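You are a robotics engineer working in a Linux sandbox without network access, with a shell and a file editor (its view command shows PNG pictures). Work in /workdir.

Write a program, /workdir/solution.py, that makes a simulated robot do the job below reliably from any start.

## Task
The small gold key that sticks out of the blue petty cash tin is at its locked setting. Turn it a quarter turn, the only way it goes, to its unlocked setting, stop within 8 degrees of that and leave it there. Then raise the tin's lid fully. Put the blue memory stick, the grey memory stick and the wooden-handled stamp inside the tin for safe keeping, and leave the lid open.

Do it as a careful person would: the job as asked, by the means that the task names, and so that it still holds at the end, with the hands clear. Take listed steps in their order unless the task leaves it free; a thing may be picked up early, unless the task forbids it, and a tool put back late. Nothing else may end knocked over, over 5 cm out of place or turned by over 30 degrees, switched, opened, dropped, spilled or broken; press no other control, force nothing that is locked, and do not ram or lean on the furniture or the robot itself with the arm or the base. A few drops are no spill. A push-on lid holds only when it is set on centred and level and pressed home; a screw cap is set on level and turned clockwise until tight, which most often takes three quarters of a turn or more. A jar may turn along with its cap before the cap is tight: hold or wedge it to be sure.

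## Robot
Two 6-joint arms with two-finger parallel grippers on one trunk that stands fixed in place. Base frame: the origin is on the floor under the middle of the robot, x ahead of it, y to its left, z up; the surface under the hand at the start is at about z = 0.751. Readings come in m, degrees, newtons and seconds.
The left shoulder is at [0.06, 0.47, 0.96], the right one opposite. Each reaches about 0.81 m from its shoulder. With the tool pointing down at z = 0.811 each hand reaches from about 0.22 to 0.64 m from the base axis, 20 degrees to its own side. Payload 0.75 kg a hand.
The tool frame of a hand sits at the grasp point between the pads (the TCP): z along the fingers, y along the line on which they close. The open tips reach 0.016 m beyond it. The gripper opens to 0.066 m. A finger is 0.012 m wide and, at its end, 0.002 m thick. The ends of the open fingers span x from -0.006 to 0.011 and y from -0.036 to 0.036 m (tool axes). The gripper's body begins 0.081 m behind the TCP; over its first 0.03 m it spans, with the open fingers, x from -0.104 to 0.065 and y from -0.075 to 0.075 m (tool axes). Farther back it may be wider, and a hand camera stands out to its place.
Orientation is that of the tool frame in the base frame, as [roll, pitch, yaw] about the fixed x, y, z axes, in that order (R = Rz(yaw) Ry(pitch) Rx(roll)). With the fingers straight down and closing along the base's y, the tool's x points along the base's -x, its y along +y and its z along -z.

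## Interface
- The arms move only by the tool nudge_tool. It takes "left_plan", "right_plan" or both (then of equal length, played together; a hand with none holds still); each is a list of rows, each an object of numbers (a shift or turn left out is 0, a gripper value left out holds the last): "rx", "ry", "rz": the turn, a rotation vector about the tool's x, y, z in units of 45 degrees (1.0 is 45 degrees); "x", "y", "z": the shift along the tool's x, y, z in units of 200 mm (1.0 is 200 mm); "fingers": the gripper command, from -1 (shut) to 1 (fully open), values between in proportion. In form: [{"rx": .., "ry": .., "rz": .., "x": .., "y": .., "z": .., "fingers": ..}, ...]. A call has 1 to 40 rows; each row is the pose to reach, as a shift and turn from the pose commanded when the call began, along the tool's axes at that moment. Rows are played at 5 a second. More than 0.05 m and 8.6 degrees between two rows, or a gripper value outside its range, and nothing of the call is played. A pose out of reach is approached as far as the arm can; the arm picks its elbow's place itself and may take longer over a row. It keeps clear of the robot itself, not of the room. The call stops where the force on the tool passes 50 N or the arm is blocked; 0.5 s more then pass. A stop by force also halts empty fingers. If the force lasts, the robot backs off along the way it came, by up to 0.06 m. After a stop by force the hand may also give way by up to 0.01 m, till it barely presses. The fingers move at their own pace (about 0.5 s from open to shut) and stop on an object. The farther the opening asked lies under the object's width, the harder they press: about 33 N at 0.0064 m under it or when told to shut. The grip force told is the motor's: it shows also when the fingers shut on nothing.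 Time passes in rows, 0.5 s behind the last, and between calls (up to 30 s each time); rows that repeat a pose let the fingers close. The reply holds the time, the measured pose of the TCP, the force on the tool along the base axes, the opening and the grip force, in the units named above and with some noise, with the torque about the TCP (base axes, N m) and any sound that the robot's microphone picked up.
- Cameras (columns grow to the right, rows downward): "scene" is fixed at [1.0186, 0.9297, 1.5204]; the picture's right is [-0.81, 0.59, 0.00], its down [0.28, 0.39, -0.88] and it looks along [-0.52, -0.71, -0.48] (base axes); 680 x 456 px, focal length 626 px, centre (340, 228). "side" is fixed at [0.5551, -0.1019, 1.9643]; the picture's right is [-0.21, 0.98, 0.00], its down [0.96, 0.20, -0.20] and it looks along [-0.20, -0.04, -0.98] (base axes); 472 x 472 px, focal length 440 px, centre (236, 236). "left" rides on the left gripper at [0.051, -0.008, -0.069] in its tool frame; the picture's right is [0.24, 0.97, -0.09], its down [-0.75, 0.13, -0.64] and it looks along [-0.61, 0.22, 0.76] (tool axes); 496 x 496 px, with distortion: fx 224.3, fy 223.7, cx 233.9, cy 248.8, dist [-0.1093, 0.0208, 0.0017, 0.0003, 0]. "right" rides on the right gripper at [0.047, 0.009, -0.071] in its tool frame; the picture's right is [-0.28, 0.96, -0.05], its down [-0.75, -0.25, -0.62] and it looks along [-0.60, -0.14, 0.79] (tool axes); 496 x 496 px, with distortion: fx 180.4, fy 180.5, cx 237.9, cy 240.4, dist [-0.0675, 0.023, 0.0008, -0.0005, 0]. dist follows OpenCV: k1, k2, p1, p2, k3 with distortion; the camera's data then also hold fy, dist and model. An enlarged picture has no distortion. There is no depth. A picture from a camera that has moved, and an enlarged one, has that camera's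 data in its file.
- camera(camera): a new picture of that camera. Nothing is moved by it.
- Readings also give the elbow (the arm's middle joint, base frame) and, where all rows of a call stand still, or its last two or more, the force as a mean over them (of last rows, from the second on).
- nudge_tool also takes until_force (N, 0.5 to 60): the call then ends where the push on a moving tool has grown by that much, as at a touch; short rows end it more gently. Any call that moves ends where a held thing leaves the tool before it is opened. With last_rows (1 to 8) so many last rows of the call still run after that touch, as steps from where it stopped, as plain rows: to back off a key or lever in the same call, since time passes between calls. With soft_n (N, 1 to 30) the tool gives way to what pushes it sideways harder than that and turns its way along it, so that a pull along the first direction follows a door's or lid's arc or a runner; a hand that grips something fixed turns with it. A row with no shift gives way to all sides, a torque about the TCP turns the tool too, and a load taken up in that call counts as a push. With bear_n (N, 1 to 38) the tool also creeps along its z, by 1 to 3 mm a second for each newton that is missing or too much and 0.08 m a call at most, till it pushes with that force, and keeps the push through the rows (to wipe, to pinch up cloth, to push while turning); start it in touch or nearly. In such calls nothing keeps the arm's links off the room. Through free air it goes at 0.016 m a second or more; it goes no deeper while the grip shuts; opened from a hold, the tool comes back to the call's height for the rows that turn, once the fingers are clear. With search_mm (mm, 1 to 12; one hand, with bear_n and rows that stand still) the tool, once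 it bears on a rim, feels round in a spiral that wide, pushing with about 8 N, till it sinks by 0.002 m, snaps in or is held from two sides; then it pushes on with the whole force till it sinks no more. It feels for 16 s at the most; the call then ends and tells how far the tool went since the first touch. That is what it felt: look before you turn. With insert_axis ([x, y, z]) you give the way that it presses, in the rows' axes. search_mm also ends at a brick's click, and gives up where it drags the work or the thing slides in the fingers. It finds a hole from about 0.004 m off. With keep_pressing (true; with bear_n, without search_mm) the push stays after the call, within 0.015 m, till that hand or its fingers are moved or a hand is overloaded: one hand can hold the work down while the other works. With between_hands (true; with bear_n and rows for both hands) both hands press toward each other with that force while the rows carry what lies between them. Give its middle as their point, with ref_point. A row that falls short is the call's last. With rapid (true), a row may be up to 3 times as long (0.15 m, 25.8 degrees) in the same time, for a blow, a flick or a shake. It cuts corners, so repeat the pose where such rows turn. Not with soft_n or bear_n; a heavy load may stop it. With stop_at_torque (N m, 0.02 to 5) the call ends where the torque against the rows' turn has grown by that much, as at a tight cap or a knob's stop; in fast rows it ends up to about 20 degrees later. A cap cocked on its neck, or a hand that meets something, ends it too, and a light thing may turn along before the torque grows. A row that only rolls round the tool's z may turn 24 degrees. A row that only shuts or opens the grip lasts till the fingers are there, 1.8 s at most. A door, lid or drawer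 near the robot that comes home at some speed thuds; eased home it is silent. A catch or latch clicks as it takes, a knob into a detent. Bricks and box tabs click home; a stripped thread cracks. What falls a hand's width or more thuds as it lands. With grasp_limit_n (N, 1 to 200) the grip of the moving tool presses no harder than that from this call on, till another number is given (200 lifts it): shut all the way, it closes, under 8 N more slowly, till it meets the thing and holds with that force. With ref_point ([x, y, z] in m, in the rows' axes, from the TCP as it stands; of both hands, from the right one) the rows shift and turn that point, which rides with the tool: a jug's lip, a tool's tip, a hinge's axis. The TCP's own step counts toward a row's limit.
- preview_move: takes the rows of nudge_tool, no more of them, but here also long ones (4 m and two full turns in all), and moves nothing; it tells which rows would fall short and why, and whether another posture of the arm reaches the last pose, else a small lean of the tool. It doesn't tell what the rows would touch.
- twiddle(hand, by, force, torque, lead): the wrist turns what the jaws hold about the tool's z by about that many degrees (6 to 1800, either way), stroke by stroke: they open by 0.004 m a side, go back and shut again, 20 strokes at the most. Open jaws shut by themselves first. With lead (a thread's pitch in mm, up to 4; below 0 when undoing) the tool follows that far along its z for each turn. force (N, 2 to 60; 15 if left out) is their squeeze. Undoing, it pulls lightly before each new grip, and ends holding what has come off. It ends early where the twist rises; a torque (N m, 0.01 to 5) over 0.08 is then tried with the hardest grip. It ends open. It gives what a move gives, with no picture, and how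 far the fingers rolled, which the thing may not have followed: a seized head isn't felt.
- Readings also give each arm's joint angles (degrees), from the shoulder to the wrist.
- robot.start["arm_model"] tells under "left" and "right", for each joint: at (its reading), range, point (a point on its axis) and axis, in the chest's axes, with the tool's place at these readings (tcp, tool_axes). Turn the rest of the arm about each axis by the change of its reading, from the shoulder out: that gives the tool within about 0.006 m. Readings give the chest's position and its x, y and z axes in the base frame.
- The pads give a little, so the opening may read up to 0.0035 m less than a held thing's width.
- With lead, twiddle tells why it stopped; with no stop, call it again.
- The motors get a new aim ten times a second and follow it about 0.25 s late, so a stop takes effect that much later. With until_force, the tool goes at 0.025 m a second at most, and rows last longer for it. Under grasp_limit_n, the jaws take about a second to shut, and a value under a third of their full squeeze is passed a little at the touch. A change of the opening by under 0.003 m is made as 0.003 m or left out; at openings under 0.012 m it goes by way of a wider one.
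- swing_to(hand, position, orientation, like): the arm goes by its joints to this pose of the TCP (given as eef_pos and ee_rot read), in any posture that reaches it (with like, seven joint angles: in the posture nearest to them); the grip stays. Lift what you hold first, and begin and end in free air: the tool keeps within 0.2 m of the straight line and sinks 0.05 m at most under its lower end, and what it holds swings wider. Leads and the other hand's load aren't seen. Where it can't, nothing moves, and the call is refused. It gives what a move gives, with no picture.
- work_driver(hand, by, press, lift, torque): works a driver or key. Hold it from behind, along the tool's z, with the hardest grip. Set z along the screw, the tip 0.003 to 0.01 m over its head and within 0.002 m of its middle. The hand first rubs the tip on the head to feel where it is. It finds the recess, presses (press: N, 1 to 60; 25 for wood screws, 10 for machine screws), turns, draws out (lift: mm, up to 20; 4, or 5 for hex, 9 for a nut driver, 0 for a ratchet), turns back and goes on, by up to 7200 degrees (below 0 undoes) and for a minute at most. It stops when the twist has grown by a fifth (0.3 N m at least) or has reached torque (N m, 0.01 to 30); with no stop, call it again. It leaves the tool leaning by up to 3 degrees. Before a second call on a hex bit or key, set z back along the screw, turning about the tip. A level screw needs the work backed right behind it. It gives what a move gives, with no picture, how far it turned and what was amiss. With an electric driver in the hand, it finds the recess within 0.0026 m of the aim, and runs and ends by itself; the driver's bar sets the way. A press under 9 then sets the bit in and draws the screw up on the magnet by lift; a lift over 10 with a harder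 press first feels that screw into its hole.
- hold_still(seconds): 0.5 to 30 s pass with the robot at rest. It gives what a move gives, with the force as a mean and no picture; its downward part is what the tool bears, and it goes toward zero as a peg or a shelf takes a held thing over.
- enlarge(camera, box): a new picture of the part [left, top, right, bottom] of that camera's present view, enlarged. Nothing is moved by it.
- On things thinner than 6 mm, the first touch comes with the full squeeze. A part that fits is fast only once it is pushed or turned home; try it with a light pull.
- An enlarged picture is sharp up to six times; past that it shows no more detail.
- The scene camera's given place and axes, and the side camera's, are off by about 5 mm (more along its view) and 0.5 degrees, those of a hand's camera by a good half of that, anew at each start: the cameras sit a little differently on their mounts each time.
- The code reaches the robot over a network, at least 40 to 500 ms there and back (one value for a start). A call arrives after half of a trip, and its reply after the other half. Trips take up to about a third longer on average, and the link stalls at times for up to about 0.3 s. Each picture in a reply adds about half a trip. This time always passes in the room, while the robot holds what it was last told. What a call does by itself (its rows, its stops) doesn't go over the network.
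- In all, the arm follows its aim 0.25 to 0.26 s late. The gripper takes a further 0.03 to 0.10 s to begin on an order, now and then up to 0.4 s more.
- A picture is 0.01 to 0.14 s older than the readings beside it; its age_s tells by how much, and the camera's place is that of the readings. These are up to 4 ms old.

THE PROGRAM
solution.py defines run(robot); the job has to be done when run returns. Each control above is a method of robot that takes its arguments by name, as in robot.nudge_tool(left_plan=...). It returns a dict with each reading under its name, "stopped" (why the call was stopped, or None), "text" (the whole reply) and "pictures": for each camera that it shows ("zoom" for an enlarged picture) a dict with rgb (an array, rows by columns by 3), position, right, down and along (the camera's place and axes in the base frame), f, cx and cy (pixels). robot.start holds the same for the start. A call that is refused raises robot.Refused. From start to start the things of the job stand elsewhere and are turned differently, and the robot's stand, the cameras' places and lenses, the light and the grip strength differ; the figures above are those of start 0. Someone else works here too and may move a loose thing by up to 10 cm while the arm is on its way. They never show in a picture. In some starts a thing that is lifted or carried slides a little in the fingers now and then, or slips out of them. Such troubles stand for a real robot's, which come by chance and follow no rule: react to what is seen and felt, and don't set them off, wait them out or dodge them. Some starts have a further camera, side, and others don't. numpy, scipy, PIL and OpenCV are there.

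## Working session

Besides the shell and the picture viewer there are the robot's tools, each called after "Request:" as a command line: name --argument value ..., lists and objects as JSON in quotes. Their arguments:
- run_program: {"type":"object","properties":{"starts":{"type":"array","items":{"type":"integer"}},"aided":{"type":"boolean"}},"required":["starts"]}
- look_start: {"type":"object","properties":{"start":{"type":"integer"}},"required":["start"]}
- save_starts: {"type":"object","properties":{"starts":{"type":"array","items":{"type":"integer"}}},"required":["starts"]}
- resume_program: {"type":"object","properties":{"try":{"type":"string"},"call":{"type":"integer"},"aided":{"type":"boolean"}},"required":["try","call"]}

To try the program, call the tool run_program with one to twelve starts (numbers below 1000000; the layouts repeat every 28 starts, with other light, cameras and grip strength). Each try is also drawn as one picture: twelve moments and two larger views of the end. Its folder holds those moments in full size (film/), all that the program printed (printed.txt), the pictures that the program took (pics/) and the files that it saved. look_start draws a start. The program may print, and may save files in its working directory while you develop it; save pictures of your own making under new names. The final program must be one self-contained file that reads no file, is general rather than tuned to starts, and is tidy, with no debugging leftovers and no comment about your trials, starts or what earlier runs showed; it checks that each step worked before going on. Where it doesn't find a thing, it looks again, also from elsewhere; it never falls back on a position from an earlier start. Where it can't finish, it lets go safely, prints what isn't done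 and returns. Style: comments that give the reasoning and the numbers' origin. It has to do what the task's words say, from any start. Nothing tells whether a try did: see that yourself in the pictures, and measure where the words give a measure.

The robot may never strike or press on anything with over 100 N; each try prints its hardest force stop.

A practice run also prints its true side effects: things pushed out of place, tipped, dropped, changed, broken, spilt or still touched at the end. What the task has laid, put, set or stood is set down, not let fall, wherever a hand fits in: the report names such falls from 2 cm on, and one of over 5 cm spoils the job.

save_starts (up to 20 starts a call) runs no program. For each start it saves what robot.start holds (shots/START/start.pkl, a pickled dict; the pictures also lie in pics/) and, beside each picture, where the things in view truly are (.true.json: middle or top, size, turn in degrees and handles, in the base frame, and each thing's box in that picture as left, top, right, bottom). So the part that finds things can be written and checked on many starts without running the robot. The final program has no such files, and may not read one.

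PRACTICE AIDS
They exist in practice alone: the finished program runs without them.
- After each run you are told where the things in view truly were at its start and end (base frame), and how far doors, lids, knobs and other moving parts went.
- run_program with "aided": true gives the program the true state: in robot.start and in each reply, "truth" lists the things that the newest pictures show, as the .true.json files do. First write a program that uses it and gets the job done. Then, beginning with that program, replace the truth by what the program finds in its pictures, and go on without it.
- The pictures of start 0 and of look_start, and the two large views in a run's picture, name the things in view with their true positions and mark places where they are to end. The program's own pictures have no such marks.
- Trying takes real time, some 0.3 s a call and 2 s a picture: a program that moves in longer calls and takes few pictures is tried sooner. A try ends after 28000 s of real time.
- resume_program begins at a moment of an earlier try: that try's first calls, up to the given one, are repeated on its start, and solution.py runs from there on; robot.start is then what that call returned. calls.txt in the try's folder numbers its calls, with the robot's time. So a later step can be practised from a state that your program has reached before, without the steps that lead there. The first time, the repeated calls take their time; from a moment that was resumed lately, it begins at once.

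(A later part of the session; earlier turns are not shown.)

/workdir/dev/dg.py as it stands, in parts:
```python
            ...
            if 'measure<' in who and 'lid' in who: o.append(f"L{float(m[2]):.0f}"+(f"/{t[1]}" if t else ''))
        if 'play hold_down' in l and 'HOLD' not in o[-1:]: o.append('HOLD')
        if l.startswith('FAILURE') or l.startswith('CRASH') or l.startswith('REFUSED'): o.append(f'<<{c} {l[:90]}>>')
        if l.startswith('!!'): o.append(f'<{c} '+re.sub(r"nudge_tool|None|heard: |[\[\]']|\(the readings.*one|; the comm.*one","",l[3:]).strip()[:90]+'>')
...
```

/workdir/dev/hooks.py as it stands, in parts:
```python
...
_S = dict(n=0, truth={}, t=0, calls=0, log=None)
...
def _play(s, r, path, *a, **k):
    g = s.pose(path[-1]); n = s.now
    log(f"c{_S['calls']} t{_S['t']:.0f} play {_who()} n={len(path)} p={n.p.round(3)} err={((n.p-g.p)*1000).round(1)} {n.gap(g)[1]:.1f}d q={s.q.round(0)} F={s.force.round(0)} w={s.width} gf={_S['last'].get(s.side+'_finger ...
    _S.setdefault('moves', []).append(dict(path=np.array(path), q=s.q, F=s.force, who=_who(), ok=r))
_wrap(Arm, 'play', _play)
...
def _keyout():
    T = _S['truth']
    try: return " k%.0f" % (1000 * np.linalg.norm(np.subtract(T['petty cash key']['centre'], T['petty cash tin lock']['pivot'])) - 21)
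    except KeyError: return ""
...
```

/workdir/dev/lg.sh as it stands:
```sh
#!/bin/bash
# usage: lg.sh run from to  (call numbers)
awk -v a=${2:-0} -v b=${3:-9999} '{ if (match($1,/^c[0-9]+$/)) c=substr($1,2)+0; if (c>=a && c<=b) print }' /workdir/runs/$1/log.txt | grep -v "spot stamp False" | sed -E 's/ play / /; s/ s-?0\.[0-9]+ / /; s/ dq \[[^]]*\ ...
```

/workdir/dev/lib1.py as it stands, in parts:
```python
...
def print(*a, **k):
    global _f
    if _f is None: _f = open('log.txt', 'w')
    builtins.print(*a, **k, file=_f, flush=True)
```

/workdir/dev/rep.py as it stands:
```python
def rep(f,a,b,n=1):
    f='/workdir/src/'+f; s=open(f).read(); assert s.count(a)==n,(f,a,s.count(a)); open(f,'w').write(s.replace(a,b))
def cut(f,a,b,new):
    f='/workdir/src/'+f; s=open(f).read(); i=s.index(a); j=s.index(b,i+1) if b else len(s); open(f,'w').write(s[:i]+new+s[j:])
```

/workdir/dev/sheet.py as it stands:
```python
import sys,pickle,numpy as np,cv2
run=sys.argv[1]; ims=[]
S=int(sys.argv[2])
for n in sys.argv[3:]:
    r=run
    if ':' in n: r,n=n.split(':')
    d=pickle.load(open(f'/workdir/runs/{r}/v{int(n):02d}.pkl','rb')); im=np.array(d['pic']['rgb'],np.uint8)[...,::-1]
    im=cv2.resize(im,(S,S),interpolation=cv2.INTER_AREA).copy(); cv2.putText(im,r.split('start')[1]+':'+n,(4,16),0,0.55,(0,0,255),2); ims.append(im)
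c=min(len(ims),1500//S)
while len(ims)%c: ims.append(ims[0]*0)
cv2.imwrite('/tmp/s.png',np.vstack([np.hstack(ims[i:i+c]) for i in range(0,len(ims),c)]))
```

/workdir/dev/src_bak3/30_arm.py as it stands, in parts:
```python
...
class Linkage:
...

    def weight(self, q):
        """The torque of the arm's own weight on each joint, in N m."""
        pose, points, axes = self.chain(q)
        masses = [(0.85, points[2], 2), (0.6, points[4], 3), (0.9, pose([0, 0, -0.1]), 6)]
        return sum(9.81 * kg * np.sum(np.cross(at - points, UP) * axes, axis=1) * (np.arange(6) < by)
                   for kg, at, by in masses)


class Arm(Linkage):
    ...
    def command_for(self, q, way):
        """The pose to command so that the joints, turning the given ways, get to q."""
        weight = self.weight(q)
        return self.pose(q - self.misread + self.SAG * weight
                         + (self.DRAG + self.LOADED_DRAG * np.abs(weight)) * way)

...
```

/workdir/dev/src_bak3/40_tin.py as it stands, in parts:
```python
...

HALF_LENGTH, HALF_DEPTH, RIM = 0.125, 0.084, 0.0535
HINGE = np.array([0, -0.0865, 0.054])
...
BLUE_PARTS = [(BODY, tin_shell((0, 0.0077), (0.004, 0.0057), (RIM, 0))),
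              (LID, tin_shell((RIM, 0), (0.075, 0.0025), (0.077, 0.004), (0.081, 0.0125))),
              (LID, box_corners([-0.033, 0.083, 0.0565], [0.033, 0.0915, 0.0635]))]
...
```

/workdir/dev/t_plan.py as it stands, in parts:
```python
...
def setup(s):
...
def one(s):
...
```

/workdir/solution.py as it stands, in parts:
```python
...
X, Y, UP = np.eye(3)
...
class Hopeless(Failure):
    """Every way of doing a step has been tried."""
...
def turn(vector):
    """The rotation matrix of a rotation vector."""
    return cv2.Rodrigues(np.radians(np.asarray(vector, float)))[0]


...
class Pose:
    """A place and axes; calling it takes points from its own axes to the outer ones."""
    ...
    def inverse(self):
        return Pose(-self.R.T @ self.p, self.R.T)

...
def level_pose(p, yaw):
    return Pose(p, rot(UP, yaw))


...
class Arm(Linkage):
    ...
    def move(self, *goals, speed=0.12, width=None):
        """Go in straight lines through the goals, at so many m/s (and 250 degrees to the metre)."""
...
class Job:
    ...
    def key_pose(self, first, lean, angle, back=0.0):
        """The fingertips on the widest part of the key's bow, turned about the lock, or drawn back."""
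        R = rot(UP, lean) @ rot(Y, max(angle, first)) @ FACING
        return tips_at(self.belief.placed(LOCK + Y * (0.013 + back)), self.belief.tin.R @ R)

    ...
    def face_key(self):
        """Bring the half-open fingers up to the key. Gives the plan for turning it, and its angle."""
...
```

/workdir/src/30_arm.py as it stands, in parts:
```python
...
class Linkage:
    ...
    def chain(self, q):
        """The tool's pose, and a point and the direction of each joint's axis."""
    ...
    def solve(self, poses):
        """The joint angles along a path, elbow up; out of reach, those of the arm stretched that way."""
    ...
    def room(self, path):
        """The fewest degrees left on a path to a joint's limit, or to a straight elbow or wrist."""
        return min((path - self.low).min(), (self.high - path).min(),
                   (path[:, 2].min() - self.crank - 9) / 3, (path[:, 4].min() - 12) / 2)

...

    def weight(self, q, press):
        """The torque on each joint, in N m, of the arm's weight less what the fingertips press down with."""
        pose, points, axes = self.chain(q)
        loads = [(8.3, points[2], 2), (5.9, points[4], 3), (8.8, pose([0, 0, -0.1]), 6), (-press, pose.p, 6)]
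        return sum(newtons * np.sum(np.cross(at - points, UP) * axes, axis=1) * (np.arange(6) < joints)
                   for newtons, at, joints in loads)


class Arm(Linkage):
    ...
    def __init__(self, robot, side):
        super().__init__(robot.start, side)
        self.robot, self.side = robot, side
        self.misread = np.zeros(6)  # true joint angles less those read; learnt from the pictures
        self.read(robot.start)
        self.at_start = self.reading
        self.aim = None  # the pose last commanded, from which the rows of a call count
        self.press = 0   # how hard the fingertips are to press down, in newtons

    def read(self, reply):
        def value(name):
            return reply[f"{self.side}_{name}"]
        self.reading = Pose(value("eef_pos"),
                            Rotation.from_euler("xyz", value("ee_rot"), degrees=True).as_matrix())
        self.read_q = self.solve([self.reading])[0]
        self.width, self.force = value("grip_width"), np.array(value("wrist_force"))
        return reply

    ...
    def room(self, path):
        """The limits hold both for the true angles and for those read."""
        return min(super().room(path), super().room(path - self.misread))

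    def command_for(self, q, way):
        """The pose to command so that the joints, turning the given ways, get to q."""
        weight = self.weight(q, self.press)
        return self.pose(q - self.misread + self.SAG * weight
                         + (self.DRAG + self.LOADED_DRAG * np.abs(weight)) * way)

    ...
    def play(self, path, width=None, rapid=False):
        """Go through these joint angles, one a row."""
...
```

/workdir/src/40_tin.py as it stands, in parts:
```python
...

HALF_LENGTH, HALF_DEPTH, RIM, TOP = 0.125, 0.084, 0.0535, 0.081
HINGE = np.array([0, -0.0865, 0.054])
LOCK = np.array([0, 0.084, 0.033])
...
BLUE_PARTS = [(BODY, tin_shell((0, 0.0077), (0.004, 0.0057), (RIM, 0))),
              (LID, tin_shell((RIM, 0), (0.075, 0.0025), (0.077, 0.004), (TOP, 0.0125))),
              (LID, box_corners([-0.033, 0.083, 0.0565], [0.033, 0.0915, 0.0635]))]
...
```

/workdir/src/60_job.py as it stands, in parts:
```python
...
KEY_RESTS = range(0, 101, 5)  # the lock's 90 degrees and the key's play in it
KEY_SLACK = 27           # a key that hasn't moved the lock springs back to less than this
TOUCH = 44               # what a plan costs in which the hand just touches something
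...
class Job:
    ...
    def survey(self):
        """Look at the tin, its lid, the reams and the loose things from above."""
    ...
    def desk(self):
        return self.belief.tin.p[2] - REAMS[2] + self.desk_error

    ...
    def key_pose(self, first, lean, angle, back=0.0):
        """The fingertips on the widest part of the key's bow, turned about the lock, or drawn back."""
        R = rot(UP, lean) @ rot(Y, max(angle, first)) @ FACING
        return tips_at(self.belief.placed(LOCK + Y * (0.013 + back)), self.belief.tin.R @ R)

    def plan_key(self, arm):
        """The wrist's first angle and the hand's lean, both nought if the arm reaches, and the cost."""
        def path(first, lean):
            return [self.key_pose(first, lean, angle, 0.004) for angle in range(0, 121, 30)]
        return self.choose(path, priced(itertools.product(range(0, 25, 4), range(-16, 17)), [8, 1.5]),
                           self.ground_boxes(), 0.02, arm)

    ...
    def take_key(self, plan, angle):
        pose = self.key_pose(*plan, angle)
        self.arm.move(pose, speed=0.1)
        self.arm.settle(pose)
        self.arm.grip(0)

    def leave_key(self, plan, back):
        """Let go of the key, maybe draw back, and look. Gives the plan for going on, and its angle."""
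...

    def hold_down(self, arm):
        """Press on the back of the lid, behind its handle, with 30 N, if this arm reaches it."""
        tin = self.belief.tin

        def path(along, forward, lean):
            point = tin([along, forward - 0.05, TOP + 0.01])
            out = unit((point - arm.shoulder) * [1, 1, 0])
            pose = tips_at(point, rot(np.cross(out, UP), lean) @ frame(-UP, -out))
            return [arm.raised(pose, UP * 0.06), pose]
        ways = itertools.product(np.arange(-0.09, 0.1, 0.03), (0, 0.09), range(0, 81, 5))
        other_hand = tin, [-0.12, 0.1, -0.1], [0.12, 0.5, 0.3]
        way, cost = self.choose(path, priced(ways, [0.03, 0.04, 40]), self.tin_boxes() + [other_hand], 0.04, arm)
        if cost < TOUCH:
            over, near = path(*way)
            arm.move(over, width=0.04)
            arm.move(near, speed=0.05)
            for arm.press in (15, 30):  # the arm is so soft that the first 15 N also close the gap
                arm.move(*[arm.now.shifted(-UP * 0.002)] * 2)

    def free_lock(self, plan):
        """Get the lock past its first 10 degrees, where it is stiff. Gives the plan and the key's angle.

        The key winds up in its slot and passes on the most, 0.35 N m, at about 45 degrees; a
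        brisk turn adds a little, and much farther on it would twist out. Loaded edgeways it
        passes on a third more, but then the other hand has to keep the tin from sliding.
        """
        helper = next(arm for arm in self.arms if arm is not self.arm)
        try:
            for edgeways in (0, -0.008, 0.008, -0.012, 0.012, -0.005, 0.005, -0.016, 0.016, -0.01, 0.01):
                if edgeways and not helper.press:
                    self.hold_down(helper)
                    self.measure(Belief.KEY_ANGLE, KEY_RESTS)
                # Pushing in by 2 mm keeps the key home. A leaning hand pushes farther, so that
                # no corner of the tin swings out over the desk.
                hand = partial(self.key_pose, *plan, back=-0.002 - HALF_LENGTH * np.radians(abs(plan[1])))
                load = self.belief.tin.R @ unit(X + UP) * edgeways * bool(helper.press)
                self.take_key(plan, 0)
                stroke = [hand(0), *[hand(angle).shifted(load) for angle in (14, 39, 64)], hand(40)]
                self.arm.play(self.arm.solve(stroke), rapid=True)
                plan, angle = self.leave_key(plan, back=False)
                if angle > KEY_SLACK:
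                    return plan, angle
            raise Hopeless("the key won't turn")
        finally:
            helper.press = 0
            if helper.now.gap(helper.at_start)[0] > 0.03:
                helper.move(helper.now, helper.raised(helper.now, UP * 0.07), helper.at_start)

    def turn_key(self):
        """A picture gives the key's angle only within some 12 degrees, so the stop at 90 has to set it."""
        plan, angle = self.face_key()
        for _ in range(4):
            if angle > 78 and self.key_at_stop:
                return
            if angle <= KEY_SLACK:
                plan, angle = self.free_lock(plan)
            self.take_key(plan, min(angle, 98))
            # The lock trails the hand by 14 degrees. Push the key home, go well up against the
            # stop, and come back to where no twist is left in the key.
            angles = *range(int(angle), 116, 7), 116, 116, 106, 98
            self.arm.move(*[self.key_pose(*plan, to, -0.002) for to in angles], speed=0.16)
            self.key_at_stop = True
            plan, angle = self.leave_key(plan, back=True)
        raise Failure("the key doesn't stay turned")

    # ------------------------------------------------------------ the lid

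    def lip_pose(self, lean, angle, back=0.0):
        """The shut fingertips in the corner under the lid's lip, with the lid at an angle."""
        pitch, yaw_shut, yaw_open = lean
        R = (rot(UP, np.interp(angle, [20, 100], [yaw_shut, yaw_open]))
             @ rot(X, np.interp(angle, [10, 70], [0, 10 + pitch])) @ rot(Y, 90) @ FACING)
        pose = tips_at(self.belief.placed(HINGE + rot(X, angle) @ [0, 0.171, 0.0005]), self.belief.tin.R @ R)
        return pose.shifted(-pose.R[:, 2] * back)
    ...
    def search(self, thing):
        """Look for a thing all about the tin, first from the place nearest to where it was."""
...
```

```bash
cd /workdir && cp -r src dev/src_bak4_hold && cat > /tmp/ed.py <<'E'
exec(open('/workdir/dev/rep.py').read())
A='30_arm.py'; J='60_job.py'
cut(A,'    def weight(self, q, press):','        return sum(newtons','''    def weight(self, q):
        """The torque of the arm's own weight on each joint, in N m."""
        pose, points, axes = self.chain(q)
        loads = [(8.3, points[2], 2), (5.9, points[4], 3), (8.8, pose([0, 0, -0.1]), 6)]
''')
rep(A,'self.weight(q, self.press)','self.weight(q)')
rep(A,'''        self.press = 0   # how hard the fingertips are to press down, in newtons
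''','')
rep('40_tin.py','HALF_LENGTH, HALF_DEPTH, RIM, TOP = 0.125, 0.084, 0.0535, 0.081','HALF_LENGTH, HALF_DEPTH, RIM = 0.125, 0.084, 0.0535')
rep('40_tin.py','(TOP, 0.0125)','(0.081, 0.0125)')
rep(J,'Y * (0.013 + back)','Y * (0.009 + back)')
rep(J,"The fingertips on the widest part of the key's bow","The fingertips over nearly all of the key's bow")
cut(J,'    def hold_down(self','    def turn_key(self','''    def free_lock(self, plan):
        """Get the lock past its first 10 degrees, where it is stiff. Gives the plan and the key's angle.

        The key winds up in its slot and passes on the most, 0.35 N m, at about 45 degrees; much
        farther on it would twist out. A brisk turn adds a little. A key that is first tilted
        edgeways, as one jiggles it, bears on the slot's ends and passes on a third more.
        """
        for pitch, yaw in JIGGLES:
            # Pushing in by 2 mm keeps the key home. A leaning hand pushes farther, so that no
            # corner of the tin swings out over the desk.
            hand = partial(self.key_pose, *plan, back=-0.002 - HALF_LENGTH * np.radians(abs(plan[1])))
            slot = self.belief.tin * level_pose(LOCK - 0.005 * Y, 0)
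            tilt = slot * Pose(0 * UP, turn([pitch, 0, yaw])) * slot.inverse()
            stroke = self.arm.solve([hand(0), *[tilt * hand(angle) for angle in (14, 38, 62)], hand(40)])
            if (pitch or yaw) and self.arm.room(stroke) < 0:
                continue
            self.take_key(plan, 0)
            self.arm.play(stroke, rapid=True)
            plan, angle = self.leave_key(plan, back=False)
            if angle > KEY_SLACK:
                return plan, angle
        raise Hopeless("the key won't turn")

''')
rep(J,'KEY_SLACK = 27 ','JIGGLES = [(0, 0)] + [(12, 0), (8, -7), (17, 0), (12, -10), (12, 7)] * 2  # pitch and yaw\nKEY_SLACK = 27 ')
E
python /tmp/ed.py && cat > dev/e13.py <<'E'
def run(robot):
    j = Job(robot); j.survey(); j.turn_key()
E
cat src/*.py dev/e13.py dev/hooks.py > solution.py && python -m py_compile solution.py && cat > /tmp/t.py <<'E'
exec(open('/workdir/dev/t_plan.py').read().split("def one(")[0])
for s in range(28):
    j=setup(s); plan,c=j.plan_key(j.arm); o=[]
    for pitch,yaw in JIGGLES[:6]:
        hand = partial(j.key_pose, *plan, back=-0.002)
        slot = j.belief.tin * level_pose(LOCK - 0.005 * Y, 0)
        tilt = slot * Pose(0 * UP, turn([pitch, 0, yaw])) * slot.inverse()
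        o.append(round(j.arm.room(j.arm.solve([hand(0), *[tilt * hand(angle) for angle in (14, 38, 62)], hand(40)]))))
    if min(o)<2: print(s,plan,o)
E
OMP_NUM_THREADS=1 python /tmp/t.py
```

```text
18 (0, 9) [2, 3, -1, 3, -3, 3]
```

Request:
run_program --starts '[10,13]' --aided true

```text
start 10: the program ran to its end; ended at 43 s after 32 calls; force stops 0; side effects: none; picture: runs/032_start10/film.png
truly, at the start (base frame, m): petty cash tin lock middle [0.495, 0.023, 0.89], turned to 0.0 degrees (shut 0.0, open 90.0); petty cash tin lid middle [0.487, -0.047, 0.932], turned to -0.0 degrees (shut 0.0, open 105.0); backup memory stick middle [0.402, 0.119, 0.756], turned 86.0 degrees; archive memory stick middle [0.65, 0.137, 0.756], turned 95.0 degrees; petty cash tin middle [0.487, -0.05, 0.882], turned 174.0 degrees; paid stamp middle [0.354, 0.209, 0.791], turned 55.0 degrees; laptop lid middle [0.461, -0.652, 0.877], turned to 116.3 degrees (shut 0.0, open 116.0); petty cash key middle [0.496, 0.041, 0.889], turned 174.0 degrees
truly, at the end (base frame, m): petty cash tin lock middle [0.498, 0.012, 0.888], turned to 90.0 degrees (shut 0.0, open 90.0); petty cash tin lid middle [0.49, -0.059, 0.932], turned to -0.0 degrees (shut 0.0, open 105.0); backup memory stick middle [0.402, 0.119, 0.756], turned 86.0 degrees; archive memory stick middle [0.65, 0.137, 0.756], turned 95.0 degrees; petty cash tin middle [0.49, -0.061, 0.882], turned 175.0 degrees; paid stamp middle [0.354, 0.209, 0.791], turned 55.0 degrees; petty cash key middle [0.498, 0.029, 0.889], turned -4.0 degrees; ream of paper middle [0.482, -0.067, 0.83], turned -179.0 degrees; ream of paper middle [0.482, -0.067, 0.778], turned 179.0 degrees; water bottle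 middle [0.791, 0.208, 0.858], turned 97.0 degrees; lid middle [0.791, 0.208, 0.962], turned 97.0 degrees; water glass middle [0.828, 0.042, 0.797], turned 38.0 degrees; pen pot middle [0.801, -0.132, 0.8], turned 125.0 degrees; laptop lid middle [0.461, -0.652, 0.877], turned to 116.3 degrees (shut 0.0, open 116.0); forecast sheet middle [0.672, -0.317, 0.752], its own corners [[0.771, -0.469, 0.752], [0.849, -0.274, 0.752], [0.573, -0.164, 0.752], [0.495, -0.36, 0.752]], 100% lying open
truly, parts that move: petty cash tin lock turns from 0 (shut) to 90 (open) degrees: 0 at the start, 0 to 90 on the way, 90 at the end; petty cash tin lid turns from 0 (shut) to 105 (open) degrees: -0 at the start, -0 to -0 on the way, -0 at the end; laptop lid turns from 0 (shut) to 116 (open) degrees: 116.3 at the start, 116.3 to 116.3 on the way, 116.3 at the end

start 13: the program ran to its end; ended at 34 s after 24 calls; force stops 0; side effects: none; picture: runs/032_start13/film.png
truly, at the start (base frame, m): petty cash tin lid middle [0.404, -0.072, 0.932], turned to -0.0 degrees (shut 0.0, open 105.0); backup memory stick middle [0.318, 0.102, 0.756], turned 84.0 degrees; archive memory stick middle [0.629, 0.105, 0.756], turned 88.0 degrees; petty cash tin middle [0.404, -0.074, 0.882], turned 176.0 degrees; paid stamp middle [0.317, 0.167, 0.791], turned 91.0 degrees; petty cash key middle [0.411, 0.017, 0.889], turned 176.0 degrees; laptop lid middle [0.408, -0.683, 0.877], turned to 116.3 degrees (shut 0.0, open 116.0)
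truly, at the end (base frame, m): petty cash tin lock middle [0.411, -0.001, 0.888], turned to 89.1 degrees (shut 0.0, open 90.0); petty cash tin lid middle [0.404, -0.072, 0.932], turned to -0.0 degrees (shut 0.0, open 105.0); backup memory stick middle [0.318, 0.102, 0.756], turned 84.0 degrees; archive memory stick middle [0.629, 0.105, 0.756], turned 88.0 degrees; petty cash tin middle [0.404, -0.074, 0.882], turned 176.0 degrees; paid stamp middle [0.317, 0.167, 0.791], turned 91.0 degrees; petty cash key middle [0.41, 0.016, 0.889], turned -4.0 degrees; ream of paper middle [0.433, -0.098, 0.83], turned -180.0 degrees; ream of paper middle [0.433, -0.098, 0.778], turned 178.0 degrees; water bottle middle [0.746, 0.179, 0.858], turned 62.0 degrees; lid middle [0.746, 0.179, 0.962], turned 62.0 degrees; laptop lid middle [0.408, -0.683, 0.877], turned to 116.3 degrees (shut 0.0, open 116.0); pen pot middle [0.741, -0.096, 0.802], turned -169.0 degrees; water glass middle [0.792, 0.022, 0.796], turned 58.0 degrees; mug middle [0.705, -0.275, 0.802], turned 7.0 degrees
truly, parts that move: petty cash tin lid turns from 0 (shut) to 105 (open) degrees: -0 at the start, -0 to -0 on the way, -0 at the end; laptop lid turns from 0 (shut) to 116 (open) degrees: 116.3 at the start, 116.3 to 116.3 on the way, 116.3 at the end; petty cash tin lock turns from 0 (shut) to 90 (open) degrees: 0 at the start, 0 to 89.3 on the way, 89.1 at the end
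```

```bash
cd /workdir && python dev/dg.py 032
```

```text
start10 K10/0.0k0 K17/0.1k0 K16/0.0k0 K67/38.4k0 K102/90.0k0 END t 42.8 calls 32 pics 9
start13 lowq(,0.18) K1/0.0k0 K53/33.6k-1 K103/89.1k0 END t 33.8 calls 24 pics 7
```

```bash
cd /workdir && cat > dev/e13.py <<'E'
def run(robot):
    j = Job(robot); j.survey(); plan, a = j.face_key(); plan, a = j.free_lock(plan); j.take_key(plan, a); arm = j.arm
    for to in (60, 70, 80, 90, 100, 108, 116, 122, 128, 134, 116, 106, 98, 90):
        arm.move(j.key_pose(*plan, to, -0.002), speed=0.16)
        print(to, _S['truth']['petty cash tin lock']['now'], round((np.array(_S['last'][arm.side + '_torque']) @ arm.reading.R)[2], 2), arm.width, _keyout(), end='; ')
E
cat src/*.py dev/e13.py dev/hooks.py > solution.py; for r in runs/02[0-2]*; do echo -n "$r "; grep -A1 "PIC.*measure<turn_key" $r/log.txt | grep -o "lock [0-9.]*" | uniq | head -4 | tr '\n' ' '; echo; done
```

```text
runs/020_start2 lock 0.0 lock 0.1 lock 41.9 lock 90.0 
runs/021_start18 lock 0.0 lock 30.8 lock 90.0 
runs/021_start23 lock 0.0 lock 29.7 lock 85.7 
runs/021_start24 lock 0.0 lock 33.1 lock 88.2 
runs/021_start4 lock 0.0 lock 32.0 lock 90.0 
runs/022_start10 lock 0.1 lock 0.0 lock 0.1 lock 0.0 
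runs/022_start12 lock 32.2 lock 89.5 
runs/022_start13 lock 33.6 lock 89.9 
runs/022_start17 lock 0.0 lock 0.1 lock 0.0 lock 0.1 
runs/022_start22 lock 39.4 lock 90.0 
runs/022_start24 lock 33.0 lock 90.0 
runs/022_start27 lock 40.5 lock 90.0 
runs/022_start46 lock 90.0 
```

Request:
run_program --starts '[13]' --aided true

```text
start 13: the program ran to its end; ended at 59 s after 48 calls; force stops 0; side effects: cash key is still touched; picture: runs/033_start13/film.png
truly, at the start (base frame, m): petty cash tin lid middle [0.404, -0.072, 0.932], turned to -0.0 degrees (shut 0.0, open 105.0); backup memory stick middle [0.318, 0.102, 0.756], turned 84.0 degrees; archive memory stick middle [0.629, 0.105, 0.756], turned 88.0 degrees; petty cash tin middle [0.404, -0.074, 0.882], turned 176.0 degrees; paid stamp middle [0.317, 0.167, 0.791], turned 91.0 degrees; petty cash key middle [0.411, 0.017, 0.889], turned 176.0 degrees; laptop lid middle [0.408, -0.683, 0.877], turned to 116.3 degrees (shut 0.0, open 116.0)
truly, at the end (base frame, m): petty cash tin lock middle [0.413, -0.009, 0.888], turned to 82.1 degrees (shut 0.0, open 90.0); petty cash tin lid middle [0.406, -0.08, 0.932], turned to -0.0 degrees (shut 0.0, open 105.0); backup memory stick middle [0.318, 0.102, 0.756], turned 84.0 degrees; archive memory stick middle [0.629, 0.105, 0.756], turned 88.0 degrees; petty cash tin middle [0.406, -0.082, 0.882], turned 176.0 degrees; paid stamp middle [0.317, 0.167, 0.791], turned 91.0 degrees; petty cash key middle [0.412, 0.009, 0.889], turned -13.0 degrees; ream of paper middle [0.433, -0.098, 0.83], turned -179.0 degrees; ream of paper middle [0.433, -0.098, 0.778], turned 178.0 degrees; pen pot middle [0.741, -0.096, 0.802], turned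 -169.0 degrees; water bottle middle [0.746, 0.179, 0.858], turned 62.0 degrees; laptop lid middle [0.408, -0.683, 0.877], turned to 116.3 degrees (shut 0.0, open 116.0); lid middle [0.746, 0.179, 0.962], turned 62.0 degrees; water glass middle [0.792, 0.022, 0.796], turned 58.0 degrees; mug middle [0.705, -0.275, 0.802], turned 7.0 degrees; forecast sheet middle [0.621, -0.349, 0.752], its own corners [[0.72, -0.502, 0.752], [0.798, -0.307, 0.752], [0.523, -0.196, 0.752], [0.444, -0.39, 0.752]], 100% lying open
truly, parts that move: petty cash tin lid turns from 0 (shut) to 105 (open) degrees: -0 at the start, -0 to -0 on the way, -0 at the end; laptop lid turns from 0 (shut) to 116 (open) degrees: 116.3 at the start, 116.3 to 116.3 on the way, 116.3 at the end; petty cash tin lock turns from 0 (shut) to 90 (open) degrees: 0 at the start, 0 to 90 on the way, 82.1 at the end
60 48.8 0.08 0.0006  k0; 70 58.6 0.05 0.0006  k0; 80 68.2 0.13 0.0006  k0; 90 78.4 0.14 0.0006  k0; 100 88.5 0.16 0.0006  k0; 108 90.0 0.2 0.0006  k1; 116 90.0 0.31 0.001  k0; 122 90.0 0.33 0.001  k0; 128 90.0 0.46 0.0013  k0; 134 90.0 0.36 0.0013  k-1; 116 90.0 0.2 0.001  k0; 106 90.0 0.04 0.0006  k-0; 98 89.2 -0.04 0.0006  k-0; 90 82.1 -0.04 0.0006  k0;
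```

```bash
cd /workdir && python dev/dg.py 033; dev/lg.sh 032_start13 9 24 | cut -c1-150 | grep -v settle; python dev/sheet.py 032_start13 480 5 6 7
```

```text
start13 lowq(,0.18) K2/0.0k0 K13/0.0k0 K23/0.0k0 K57/36.8k0 END t 58.7 calls 48 pics 8
c9 PIC v05 hand measure<face_key
M q=.77 tin [.407 -.071 .852] -3.6 lid .1 key 1.3 tip [1.2 118.6 44.2] i[1.3 .7 -.5] T [.404, -.074] .856 -4.0 lid -.0 lock .0 k0
c10 take_key<free_lock p=[.414 .038 .89] err=[.2 .5 1.8] .3d q=[32 45 98 113 73 -147] F=[-12 8 7] w=.04 gf=.0
c14 grip (0,) w=.0006 gf=32.8 p=[.4136 .0384 .8882] F=[12 -8 -2]
c15 free_lock<turn_key p=[.417 .038 .887] err=[.9 2 -.5] .4d q=[32 46 97 114 73 -106] F=[13 -6 -10] w=.0006 gf=33.0
c16 grip (.04,) w=.0397 gf=.1 p=[.4167 .0376 .8872] F=[1 -. -1]
c17 PIC v06 hand measure<leave_key
M q=.77 tin [.408 -.072 .852] -3.8 lid .1 key 53.4 tip [-.8 93.7 32.7] i[-1.6 .6 .2] T [.404, -.074] .856 -4.0 lid -.0 lock 33.6 k-1
c18 take_key<turn_key p=[.417 .036 .889] err=[-.1 -.6 2.3] .6d q=[32 46 97 113 73 -93] F=[-13 6 7] w=.0397 gf=.0
c20 grip (0,) w=.0006 gf=33.0 p=[.417 .0368 .8865] F=[3 -1 5]
c21 turn_key p=[.418 .036 .883] err=[-.3 1.6 -1.6] .6d q=[32 46 97 113 73 -48] F=[1 -1 -6] w=.0006 gf=33.2
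c22 grip (.04,) w=.0397 gf=.1 p=[.4175 .0364 .8834] F=[2 -1 -1]
c23 leave_key<turn_key p=[.418 .061 .881] err=[-1 -.2 -2.1] .3d q=[29 45 100 111 76 -49] F=[12 -8 -12] w=.0397 gf=.0
c24 PIC v07 hand measure<leave_key
M q=.91 tin [.407 -.072 .852] -3.4 lid .1 key 102.7 tip [.3 117.3 30.5] i[1.9 -.2 1.2] T [.404, -.074] .856 -4.0 lid -.0 lock 89.1 k0
END t 33.8 calls 24 pics 7
```

View /tmp/s.png

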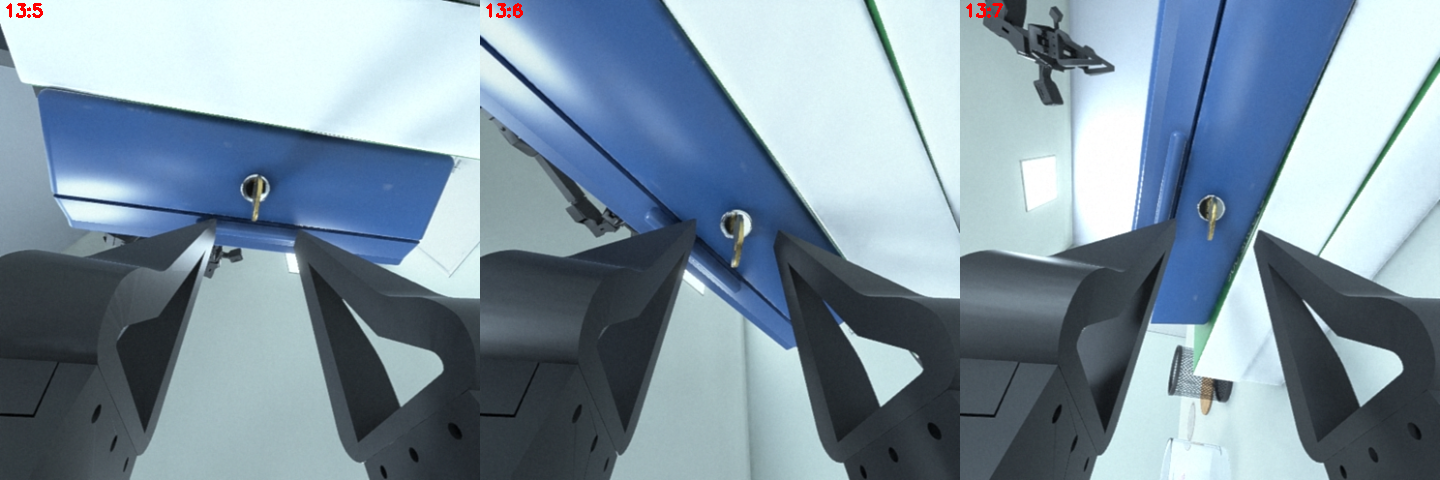

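```bash
cd /workdir; python - <<'E'
import pickle,glob,numpy as np
for d in sorted(glob.glob('runs/02[129]*')+glob.glob('runs/032*')):
    f=sorted(glob.glob(d+'/v*.pkl'))[-1]; T=pickle.load(open(f,'rb'))['truth']; k=T['petty cash key']
    print(d[5:],T['petty cash tin lock']['now'],round(1000*(k['foot_top_z'][1]-k['foot_top_z'][0])),k['tilt'],end=' | ')
print(k)
E
```

```text
021_start18 90.0 4 90 | 021_start23 85.7 4 90 | 021_start24 88.2 4 90 | 021_start4 90.0 5 90 | 022_start10 0.0 22 89 | 022_start12 89.6 5 90 | 022_start13 89.4 4 87 | 022_start17 0.0 24 93 | 022_start22 90.0 5 90 | 022_start24 90.0 5 90 | 022_start27 90.0 5 90 | 022_start46 90.0 4 90 | 029_start10 90.0 3 90 | 029_start13 90.0 3 90 | 029_start17 90.0 2 90 | 029_start22 90.0 3 90 | 032_start10 90.0 5 90 | 032_start13 89.1 5 90 | {'name': 'petty cash key', 'centre': [0.41, 0.016, 0.889], 'size': [0.002, 0.022, 0.042], 'yaw': -4.0, 'tilt': 90, 'foot_top_z': [0.886, 0.891]}
```

```bash
cd /workdir && cat > /tmp/ed.py <<'E'
exec(open('/workdir/dev/rep.py').read())
A='30_arm.py'; J='60_job.py'
rep(A,'''        self.width, self.force = value("grip_width"), np.array(value("wrist_force"))
''','''        self.width = value("grip_width")
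        self.twist = self.reading.R[:, 2] @ value("torque")  # friction alone shows as up to 0.1 N m
''')
cut(J,'JIGGLES = ','\nKEY_SLACK','JIGGLES = [(0, 0)] + [(8, -7), (12, -10), (12, 0), (6, -10), (17, 0)] * 2  # pitch and yaw')
cut(J,'    def free_lock(self','    # ------------------------------------------------------------ the lid','''    def free_lock(self, plan, pitch, yaw):
        """Try to get the lock past its first 10 degrees, where it is stiff.

        The key winds up in its slot and passes on the most, 0.35 N m, at about 45 degrees; much
        farther on it would twist out. A brisk turn adds a little. A key that is first tilted
        edgeways, as one jiggles it, passes on a third more.
        """
        arm = self.arm
        # Pushing in by 2 mm keeps the key home. A leaning hand pushes farther, so that no corner
        # of the tin swings out over the desk.
        hand = partial(self.key_pose, *plan, back=-0.002 - HALF_LENGTH * np.radians(abs(plan[1])))
        slot = self.belief.tin * level_pose(LOCK - 0.005 * Y, 0)
        tilt = slot * Pose(0 * UP, turn([pitch, 0, yaw])) * slot.inverse()
        stroke = arm.solve([hand(0), *[tilt * hand(angle) for angle in (14, 38, 62)], hand(40)])
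        if pitch and arm.room(stroke) < 0:
            return plan, 0
        self.take_key(plan, 0)
        arm.play(stroke, rapid=True)
        if arm.twist > 0.08:  # the key is still wound up: unwind it, or it may stay wedged
            arm.play(arm.solve([hand(20), hand(0)]), rapid=True)
        return self.leave_key(plan, back=False)

    def turn_to_stop(self, plan, angle):
        """Turn the key well up against the lock's stop, and back to where no twist is left in it.

        The lock trails the hand by 12 degrees, and 20 more wind the key up to 0.3 N m. If they
        don't, the key has slipped round in its slot, and it goes all the way back.
        """
        hand = partial(self.key_pose, *plan, back=-0.002)
        self.take_key(plan, min(angle, 98))
        self.arm.move(*[hand(to) for to in (*range(int(angle), 122, 7), 122, 122, 122)], speed=0.16)
        self.key_at_stop = self.arm.twist > 0.17
        self.arm.move(*[hand(to) for to in range(114, 97 if self.key_at_stop else 0, -8)], speed=0.17)
        return self.leave_key(plan, back=True)

    def turn_key(self):
        """A picture gives the key's angle only within some 12 degrees, so the stop has to set it."""
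        plan, angle = self.face_key()
        jiggles = list(JIGGLES)
        while not (self.key_at_stop and angle > 78):
            if not jiggles:
                raise Hopeless("the key won't turn")
            jiggle = jiggles.pop(0)
            if angle <= KEY_SLACK:
                plan, angle = self.free_lock(plan, *jiggle)
            if angle > KEY_SLACK:
                plan, angle = self.turn_to_stop(plan, angle)

''')
s=open('/workdir/dev/hooks.py').read()
s=s.replace("s.force","np.array(_S['last'][s.side+'_wrist_force'])").replace('''w={s.width} gf={_S['last'].get(s.side+'_finger_force')}")\n''','''w={s.width} gf={_S['last'].get(s.side+'_finger_force')} tw={s.twist:.2f}")\n''')
open('/workdir/dev/hooks.py','w').write(s)
s=open('/workdir/dev/dg.py').read()
s=s.replace("        if 'play hold_down' in l and 'HOLD' not in o[-1:]: o.append('HOLD')\n","        if re.search(r'play (free_lock\\S* n=5|turn_to_stop\\S* n=1\\d)',l): o.append('T'+l.split('tw=')[1].replace('0.','.'))\n")
open('/workdir/dev/dg.py','w').write(s)
E
python /tmp/ed.py; cat src/*.py dev/hooks.py > solution.py && python -m py_compile solution.py
```

```text
(no output)
```

Request:
run_program --starts '[1000,1004,74,61]' --aided true

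```text
start 1000: the program ran to its end; ended at 191 s after 108 calls; force stops 0; side effects: none; picture: runs/034_start1000/film.png
truly, at the start (base frame, m): petty cash tin lock middle [0.531, 0.118, 0.892], turned to 0.0 degrees (shut 0.0, open 90.0); petty cash tin lid middle [0.532, 0.047, 0.934], turned to -0.0 degrees (shut 0.0, open 105.0); backup memory stick middle [0.417, 0.242, 0.758], turned 97.0 degrees; archive memory stick middle [0.664, 0.256, 0.758], turned 96.0 degrees; petty cash tin middle [0.532, 0.045, 0.884], turned -179.0 degrees; paid stamp middle [0.329, 0.313, 0.793], turned 58.0 degrees; laptop lid middle [0.582, -0.543, 0.879], turned to 116.3 degrees (shut 0.0, open 116.0); petty cash key middle [0.53, 0.136, 0.891], turned -179.0 degrees
truly, at the end (base frame, m): petty cash tin lock middle [0.533, 0.115, 0.89], turned to 90.0 degrees (shut 0.0, open 90.0); petty cash tin lid middle [0.533, -0.089, 0.992], turned to 105.0 degrees (shut 0.0, open 105.0); backup memory stick middle [0.539, 0.027, 0.868], turned -113.0 degrees; archive memory stick middle [0.6, 0.025, 0.868], turned 69.0 degrees; petty cash tin middle [0.532, 0.041, 0.884], turned -180.0 degrees; paid stamp middle [0.474, 0.067, 0.903], turned 5.0 degrees; petty cash key middle [0.531, 0.133, 0.891], turned 4.0 degrees; lid middle [0.789, 0.366, 0.964], turned 96.0 degrees; ream of paper middle [0.53, 0.04, 0.832], turned -173.0 degrees; ream of paper middle [0.53, 0.04, 0.78], turned -174.0 degrees; water bottle middle [0.789, 0.366, 0.86], turned 96.0 degrees; laptop lid middle [0.582, -0.543, 0.879], turned to 116.3 degrees (shut 0.0, open 116.0); pen pot middle [0.777, 0.173, 0.806], turned -161.0 degrees
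truly, parts that move: petty cash tin lock turns from 0 (shut) to 90 (open) degrees: 0 at the start, 0 to 90 on the way, 90 at the end; petty cash tin lid turns from 0 (shut) to 105 (open) degrees: -0 at the start, -0 to 105 on the way, 105 at the end; laptop lid turns from 0 (shut) to 116 (open) degrees: 116.3 at the start, 116.3 to 116.3 on the way, 116.3 at the end

start 1004: the program ran to its end; ended at 157 s after 110 calls; force stops 0; side effects: none; picture: runs/034_start1004/film.png
truly, at the start (base frame, m): petty cash tin lock middle [0.492, 0.072, 0.885], turned to 0.0 degrees (shut 0.0, open 90.0); petty cash tin lid middle [0.492, 0.001, 0.927], turned to -0.0 degrees (shut 0.0, open 105.0); backup memory stick middle [0.405, 0.133, 0.75], turned 95.0 degrees; archive memory stick middle [0.657, 0.14, 0.75], turned 95.0 degrees; petty cash tin middle [0.492, -0.001, 0.877], turned -180.0 degrees; paid stamp middle [0.295, 0.083, 0.785], turned 79.0 degrees; petty cash key middle [0.492, 0.09, 0.883], turned -180.0 degrees; laptop lid middle [0.489, -0.631, 0.872], turned to 116.3 degrees (shut 0.0, open 116.0)
truly, at the end (base frame, m): petty cash tin lock middle [0.496, 0.066, 0.883], turned to 90.0 degrees (shut 0.0, open 90.0); petty cash tin lid middle [0.492, -0.138, 0.985], turned to 105.0 degrees (shut 0.0, open 105.0); backup memory stick middle [0.493, -0.006, 0.859], turned -142.0 degrees; cash box top [0.493, -0.007, 0.854], turned 179.0 degrees; archive memory stick middle [0.476, -0.043, 0.86], turned 27.0 degrees; petty cash tin middle [0.493, -0.007, 0.877], turned 179.0 degrees; paid stamp middle [0.421, -0.011, 0.895], turned 101.0 degrees; petty cash key middle [0.494, 0.084, 0.883], turned 4.0 degrees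; lid middle [0.775, 0.245, 0.956], turned 145.0 degrees; coin middle [0.533, -0.03, 0.855], turned 101.0 degrees; coin middle [0.565, -0.035, 0.855], turned 54.0 degrees; ream of paper middle [0.494, -0.045, 0.824], turned -178.0 degrees; laptop lid middle [0.489, -0.631, 0.872], turned to 116.3 degrees (shut 0.0, open 116.0); water bottle middle [0.775, 0.245, 0.853], turned 145.0 degrees; ream of paper middle [0.494, -0.045, 0.772], turned -180.0 degrees; pen pot middle [0.733, 0.02, 0.795], turned 32.0 degrees
truly, parts that move: petty cash tin lock turns from 0 (shut) to 90 (open) degrees: 0 at the start, 0 to 90 on the way, 90 at the end; petty cash tin lid turns from 0 (shut) to 105 (open) degrees: -0 at the start, -0 to 105 on the way, 105 at the end; laptop lid turns from 0 (shut) to 116 (open) degrees: 116.3 at the start, 116.3 to 116.3 on the way, 116.3 at the end

start 74: the program ran to its end; ended at 89 s after 69 calls; force stops 0; side effects: cash box tipped; coin tipped; coin on the floor; coin was pushed out of place; cash box was pushed out of place; mug was pushed out of place; picture: runs/034_start74/film.png
truly, at the start (base frame, m): petty cash tin lid middle [0.52, -0.42, 0.936], turned to -0.0 degrees (shut 0.0, open 105.0); backup memory stick middle [0.447, -0.249, 0.759], turned 85.0 degrees; archive memory stick middle [0.697, -0.294, 0.759], turned 89.0 degrees; petty cash tin middle [0.52, -0.422, 0.886], turned 176.0 degrees; paid stamp middle [0.371, -0.281, 0.794], turned -124.0 degrees; petty cash key middle [0.526, -0.331, 0.892], turned 176.0 degrees
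truly, at the end (base frame, m): petty cash tin lid middle [0.586, -0.731, 0.777], turned to -0.0 degrees (shut 0.0, open 105.0); backup memory stick middle [0.447, -0.249, 0.759], turned 85.0 degrees; cash box top [0.578, -0.723, 0.849], turned -170.0 degrees; archive memory stick middle [0.697, -0.294, 0.759], turned 89.0 degrees; petty cash tin middle [0.581, -0.725, 0.827], turned -170.0 degrees; paid stamp middle [0.371, -0.281, 0.794], turned -124.0 degrees
truly, parts that move: petty cash tin lid turns from 0 (shut) to 105 (open) degrees: -0 at the start, -0 to 105 on the way, -0 at the end; petty cash tin lock turns from 0 (shut) to 90 (open) degrees: 0 at the start, 0 to 90 on the way, 89.5 at the end
Giving up: a pose is out of the arm's reach.
Not done: turning the key.
Not done: raising the lid.
Not done: putting the blue memory stick into the tin.
Not done: putting the grey memory stick into the tin.
Not done: putting the stamp into the tin.

start 61: the program ran to its end; ended at 82 s after 79 calls; force stops 0; side effects: none; picture: runs/034_start61/film.png
truly, at the start (base frame, m): petty cash tin lock middle [0.517, 0.149, 0.884], turned to 0.0 degrees (shut 0.0, open 90.0); petty cash tin lid middle [0.51, 0.078, 0.926], turned to -0.0 degrees (shut 0.0, open 105.0); backup memory stick middle [0.415, 0.241, 0.749], turned 83.0 degrees; archive memory stick middle [0.68, 0.233, 0.749], turned 84.0 degrees; petty cash tin middle [0.509, 0.076, 0.876], turned 175.0 degrees; paid stamp middle [0.328, 0.358, 0.784], turned -164.0 degrees; laptop lid middle [0.484, -0.526, 0.871], turned to 116.3 degrees (shut 0.0, open 116.0); petty cash key middle [0.518, 0.167, 0.882], turned 175.0 degrees; ream of paper middle [0.509, 0.059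, 0.823], turned -180.0 degrees
truly, at the end (base frame, m): petty cash tin lock middle [0.519, 0.124, 0.884], turned to 0.0 degrees (shut 0.0, open 90.0); petty cash tin lid middle [0.521, 0.053, 0.926], turned to -0.0 degrees (shut 0.0, open 105.0); backup memory stick middle [0.415, 0.241, 0.749], turned 83.0 degrees; archive memory stick middle [0.68, 0.233, 0.749], turned 84.0 degrees; petty cash tin middle [0.521, 0.051, 0.876], turned -178.0 degrees; paid stamp middle [0.328, 0.358, 0.784], turned -164.0 degrees; petty cash key middle [0.518, 0.142, 0.882], turned -178.0 degrees; ream of paper middle [0.509, 0.059, 0.823], turned -180.0 degrees; ream of paper middle [0.509, 0.059, 0.771], turned 178.0 degrees; laptop lid middle [0.484, -0.526, 0.871], turned to 116.3 degrees (shut 0.0, open 116.0); water bottle middle [0.843, 0.352, 0.852], turned 83.0 degrees; lid middle [0.843, 0.352, 0.955], turned 83.0 degrees; water glass middle [0.891, 0.187, 0.79], turned 55.0 degrees; mug middle [0.931, 0.032, 0.797], turned 9.0 degrees
truly, parts that move: petty cash tin lock turns from 0 (shut) to 90 (open) degrees: 0 at the start, 0 to 0.5 on the way, 0 at the end; petty cash tin lid turns from 0 (shut) to 105 (open) degrees: -0 at the start, -0 to -0 on the way, -0 at the end; laptop lid turns from 0 (shut) to 116 (open) degrees: 116.3 at the start, 116.3 to 116.3 on the way, 116.3 at the end
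Giving up: the key won't turn.
Not done: turning the key.
Not done: raising the lid.
Not done: putting the blue memory stick into the tin.
Not done: putting the grey memory stick into the tin.
Not done: putting the stamp into the tin.
```

```bash
cd /workdir && python dev/dg.py 034
```

```text
start1000 lowq(c2,0.48) K1/0.0k0 T.26 K10/0.0k0 T-.05 K54/39.2k0 T.29 K102/90.0k1 L8/8.1 L106/105.0 b0 b0 w17 P1 g0 g0 w17 P4 s0 s0 w28 P1 K99/90.0k1 END t 190.7 calls 108 pics 27
start1004 K2/0.0k-0 T-.08 K46/42.4k-0 T.31 K102/90.0k-0 L9/8.1 L106/105.0 b3 b2 w17 P1 g5 g2 w17 P3 s0 s0 w28 P0 K101/90.0k0 END t 156.9 calls 110 pics 26
start61 K1/0.0k0 T.24 K8/0.0k0 T.26 K7/0.0k0 T.20 K10/0.0k0 T.22 K7/0.0k0 T.20 K11/0.0k0 T.28 K10/0.0k0 T.21 K11/0.0k0 T.23 K11/0.0k0 T.18 K24/0.0k-0 T.24 K10/0.0k-0 T.24 K9/0.0k-0 <<c78 FAILURE Hopeless the key won't turn>> END t 82.3 calls 79 pics 16
start74 K6/0.0k1 T-.01 K26/34.5k1 T-.16 K38/48.0k0 T.32 K99/89.5k1 L8/7.8 <c47 thud, click, click, click> lowq(c49,0.00) L0/-0.0 <<c49 FAILURE Failure the tin isn't as it should be>> <c49 thud> lowq(c52,0.00) <<c52 FAILURE Failure the tin isn't as it should be>> lowq(c53,0.00) lowq(c53,0.12) lowq(c53,0.29) lowq(c53,0.29) lowq(c53,0.11) lowq(c53,0.24) lowq(c54,0.00) lowq(c56,0.00) lowq(c63,0.00) lowq(c65,0.52) lowq(c67,0.00) <<c67 FAILURE Failure a pose is out of the arm's reach>> <<c68 FAILURE Failure a pose is out of the arm's reach>> <<c69 FAILURE Failure a pose is out of the arm's reach>> <<c69 FAILURE Failure a pose is out of the arm's reach>> END t 89.3 calls 69 pics 21
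```

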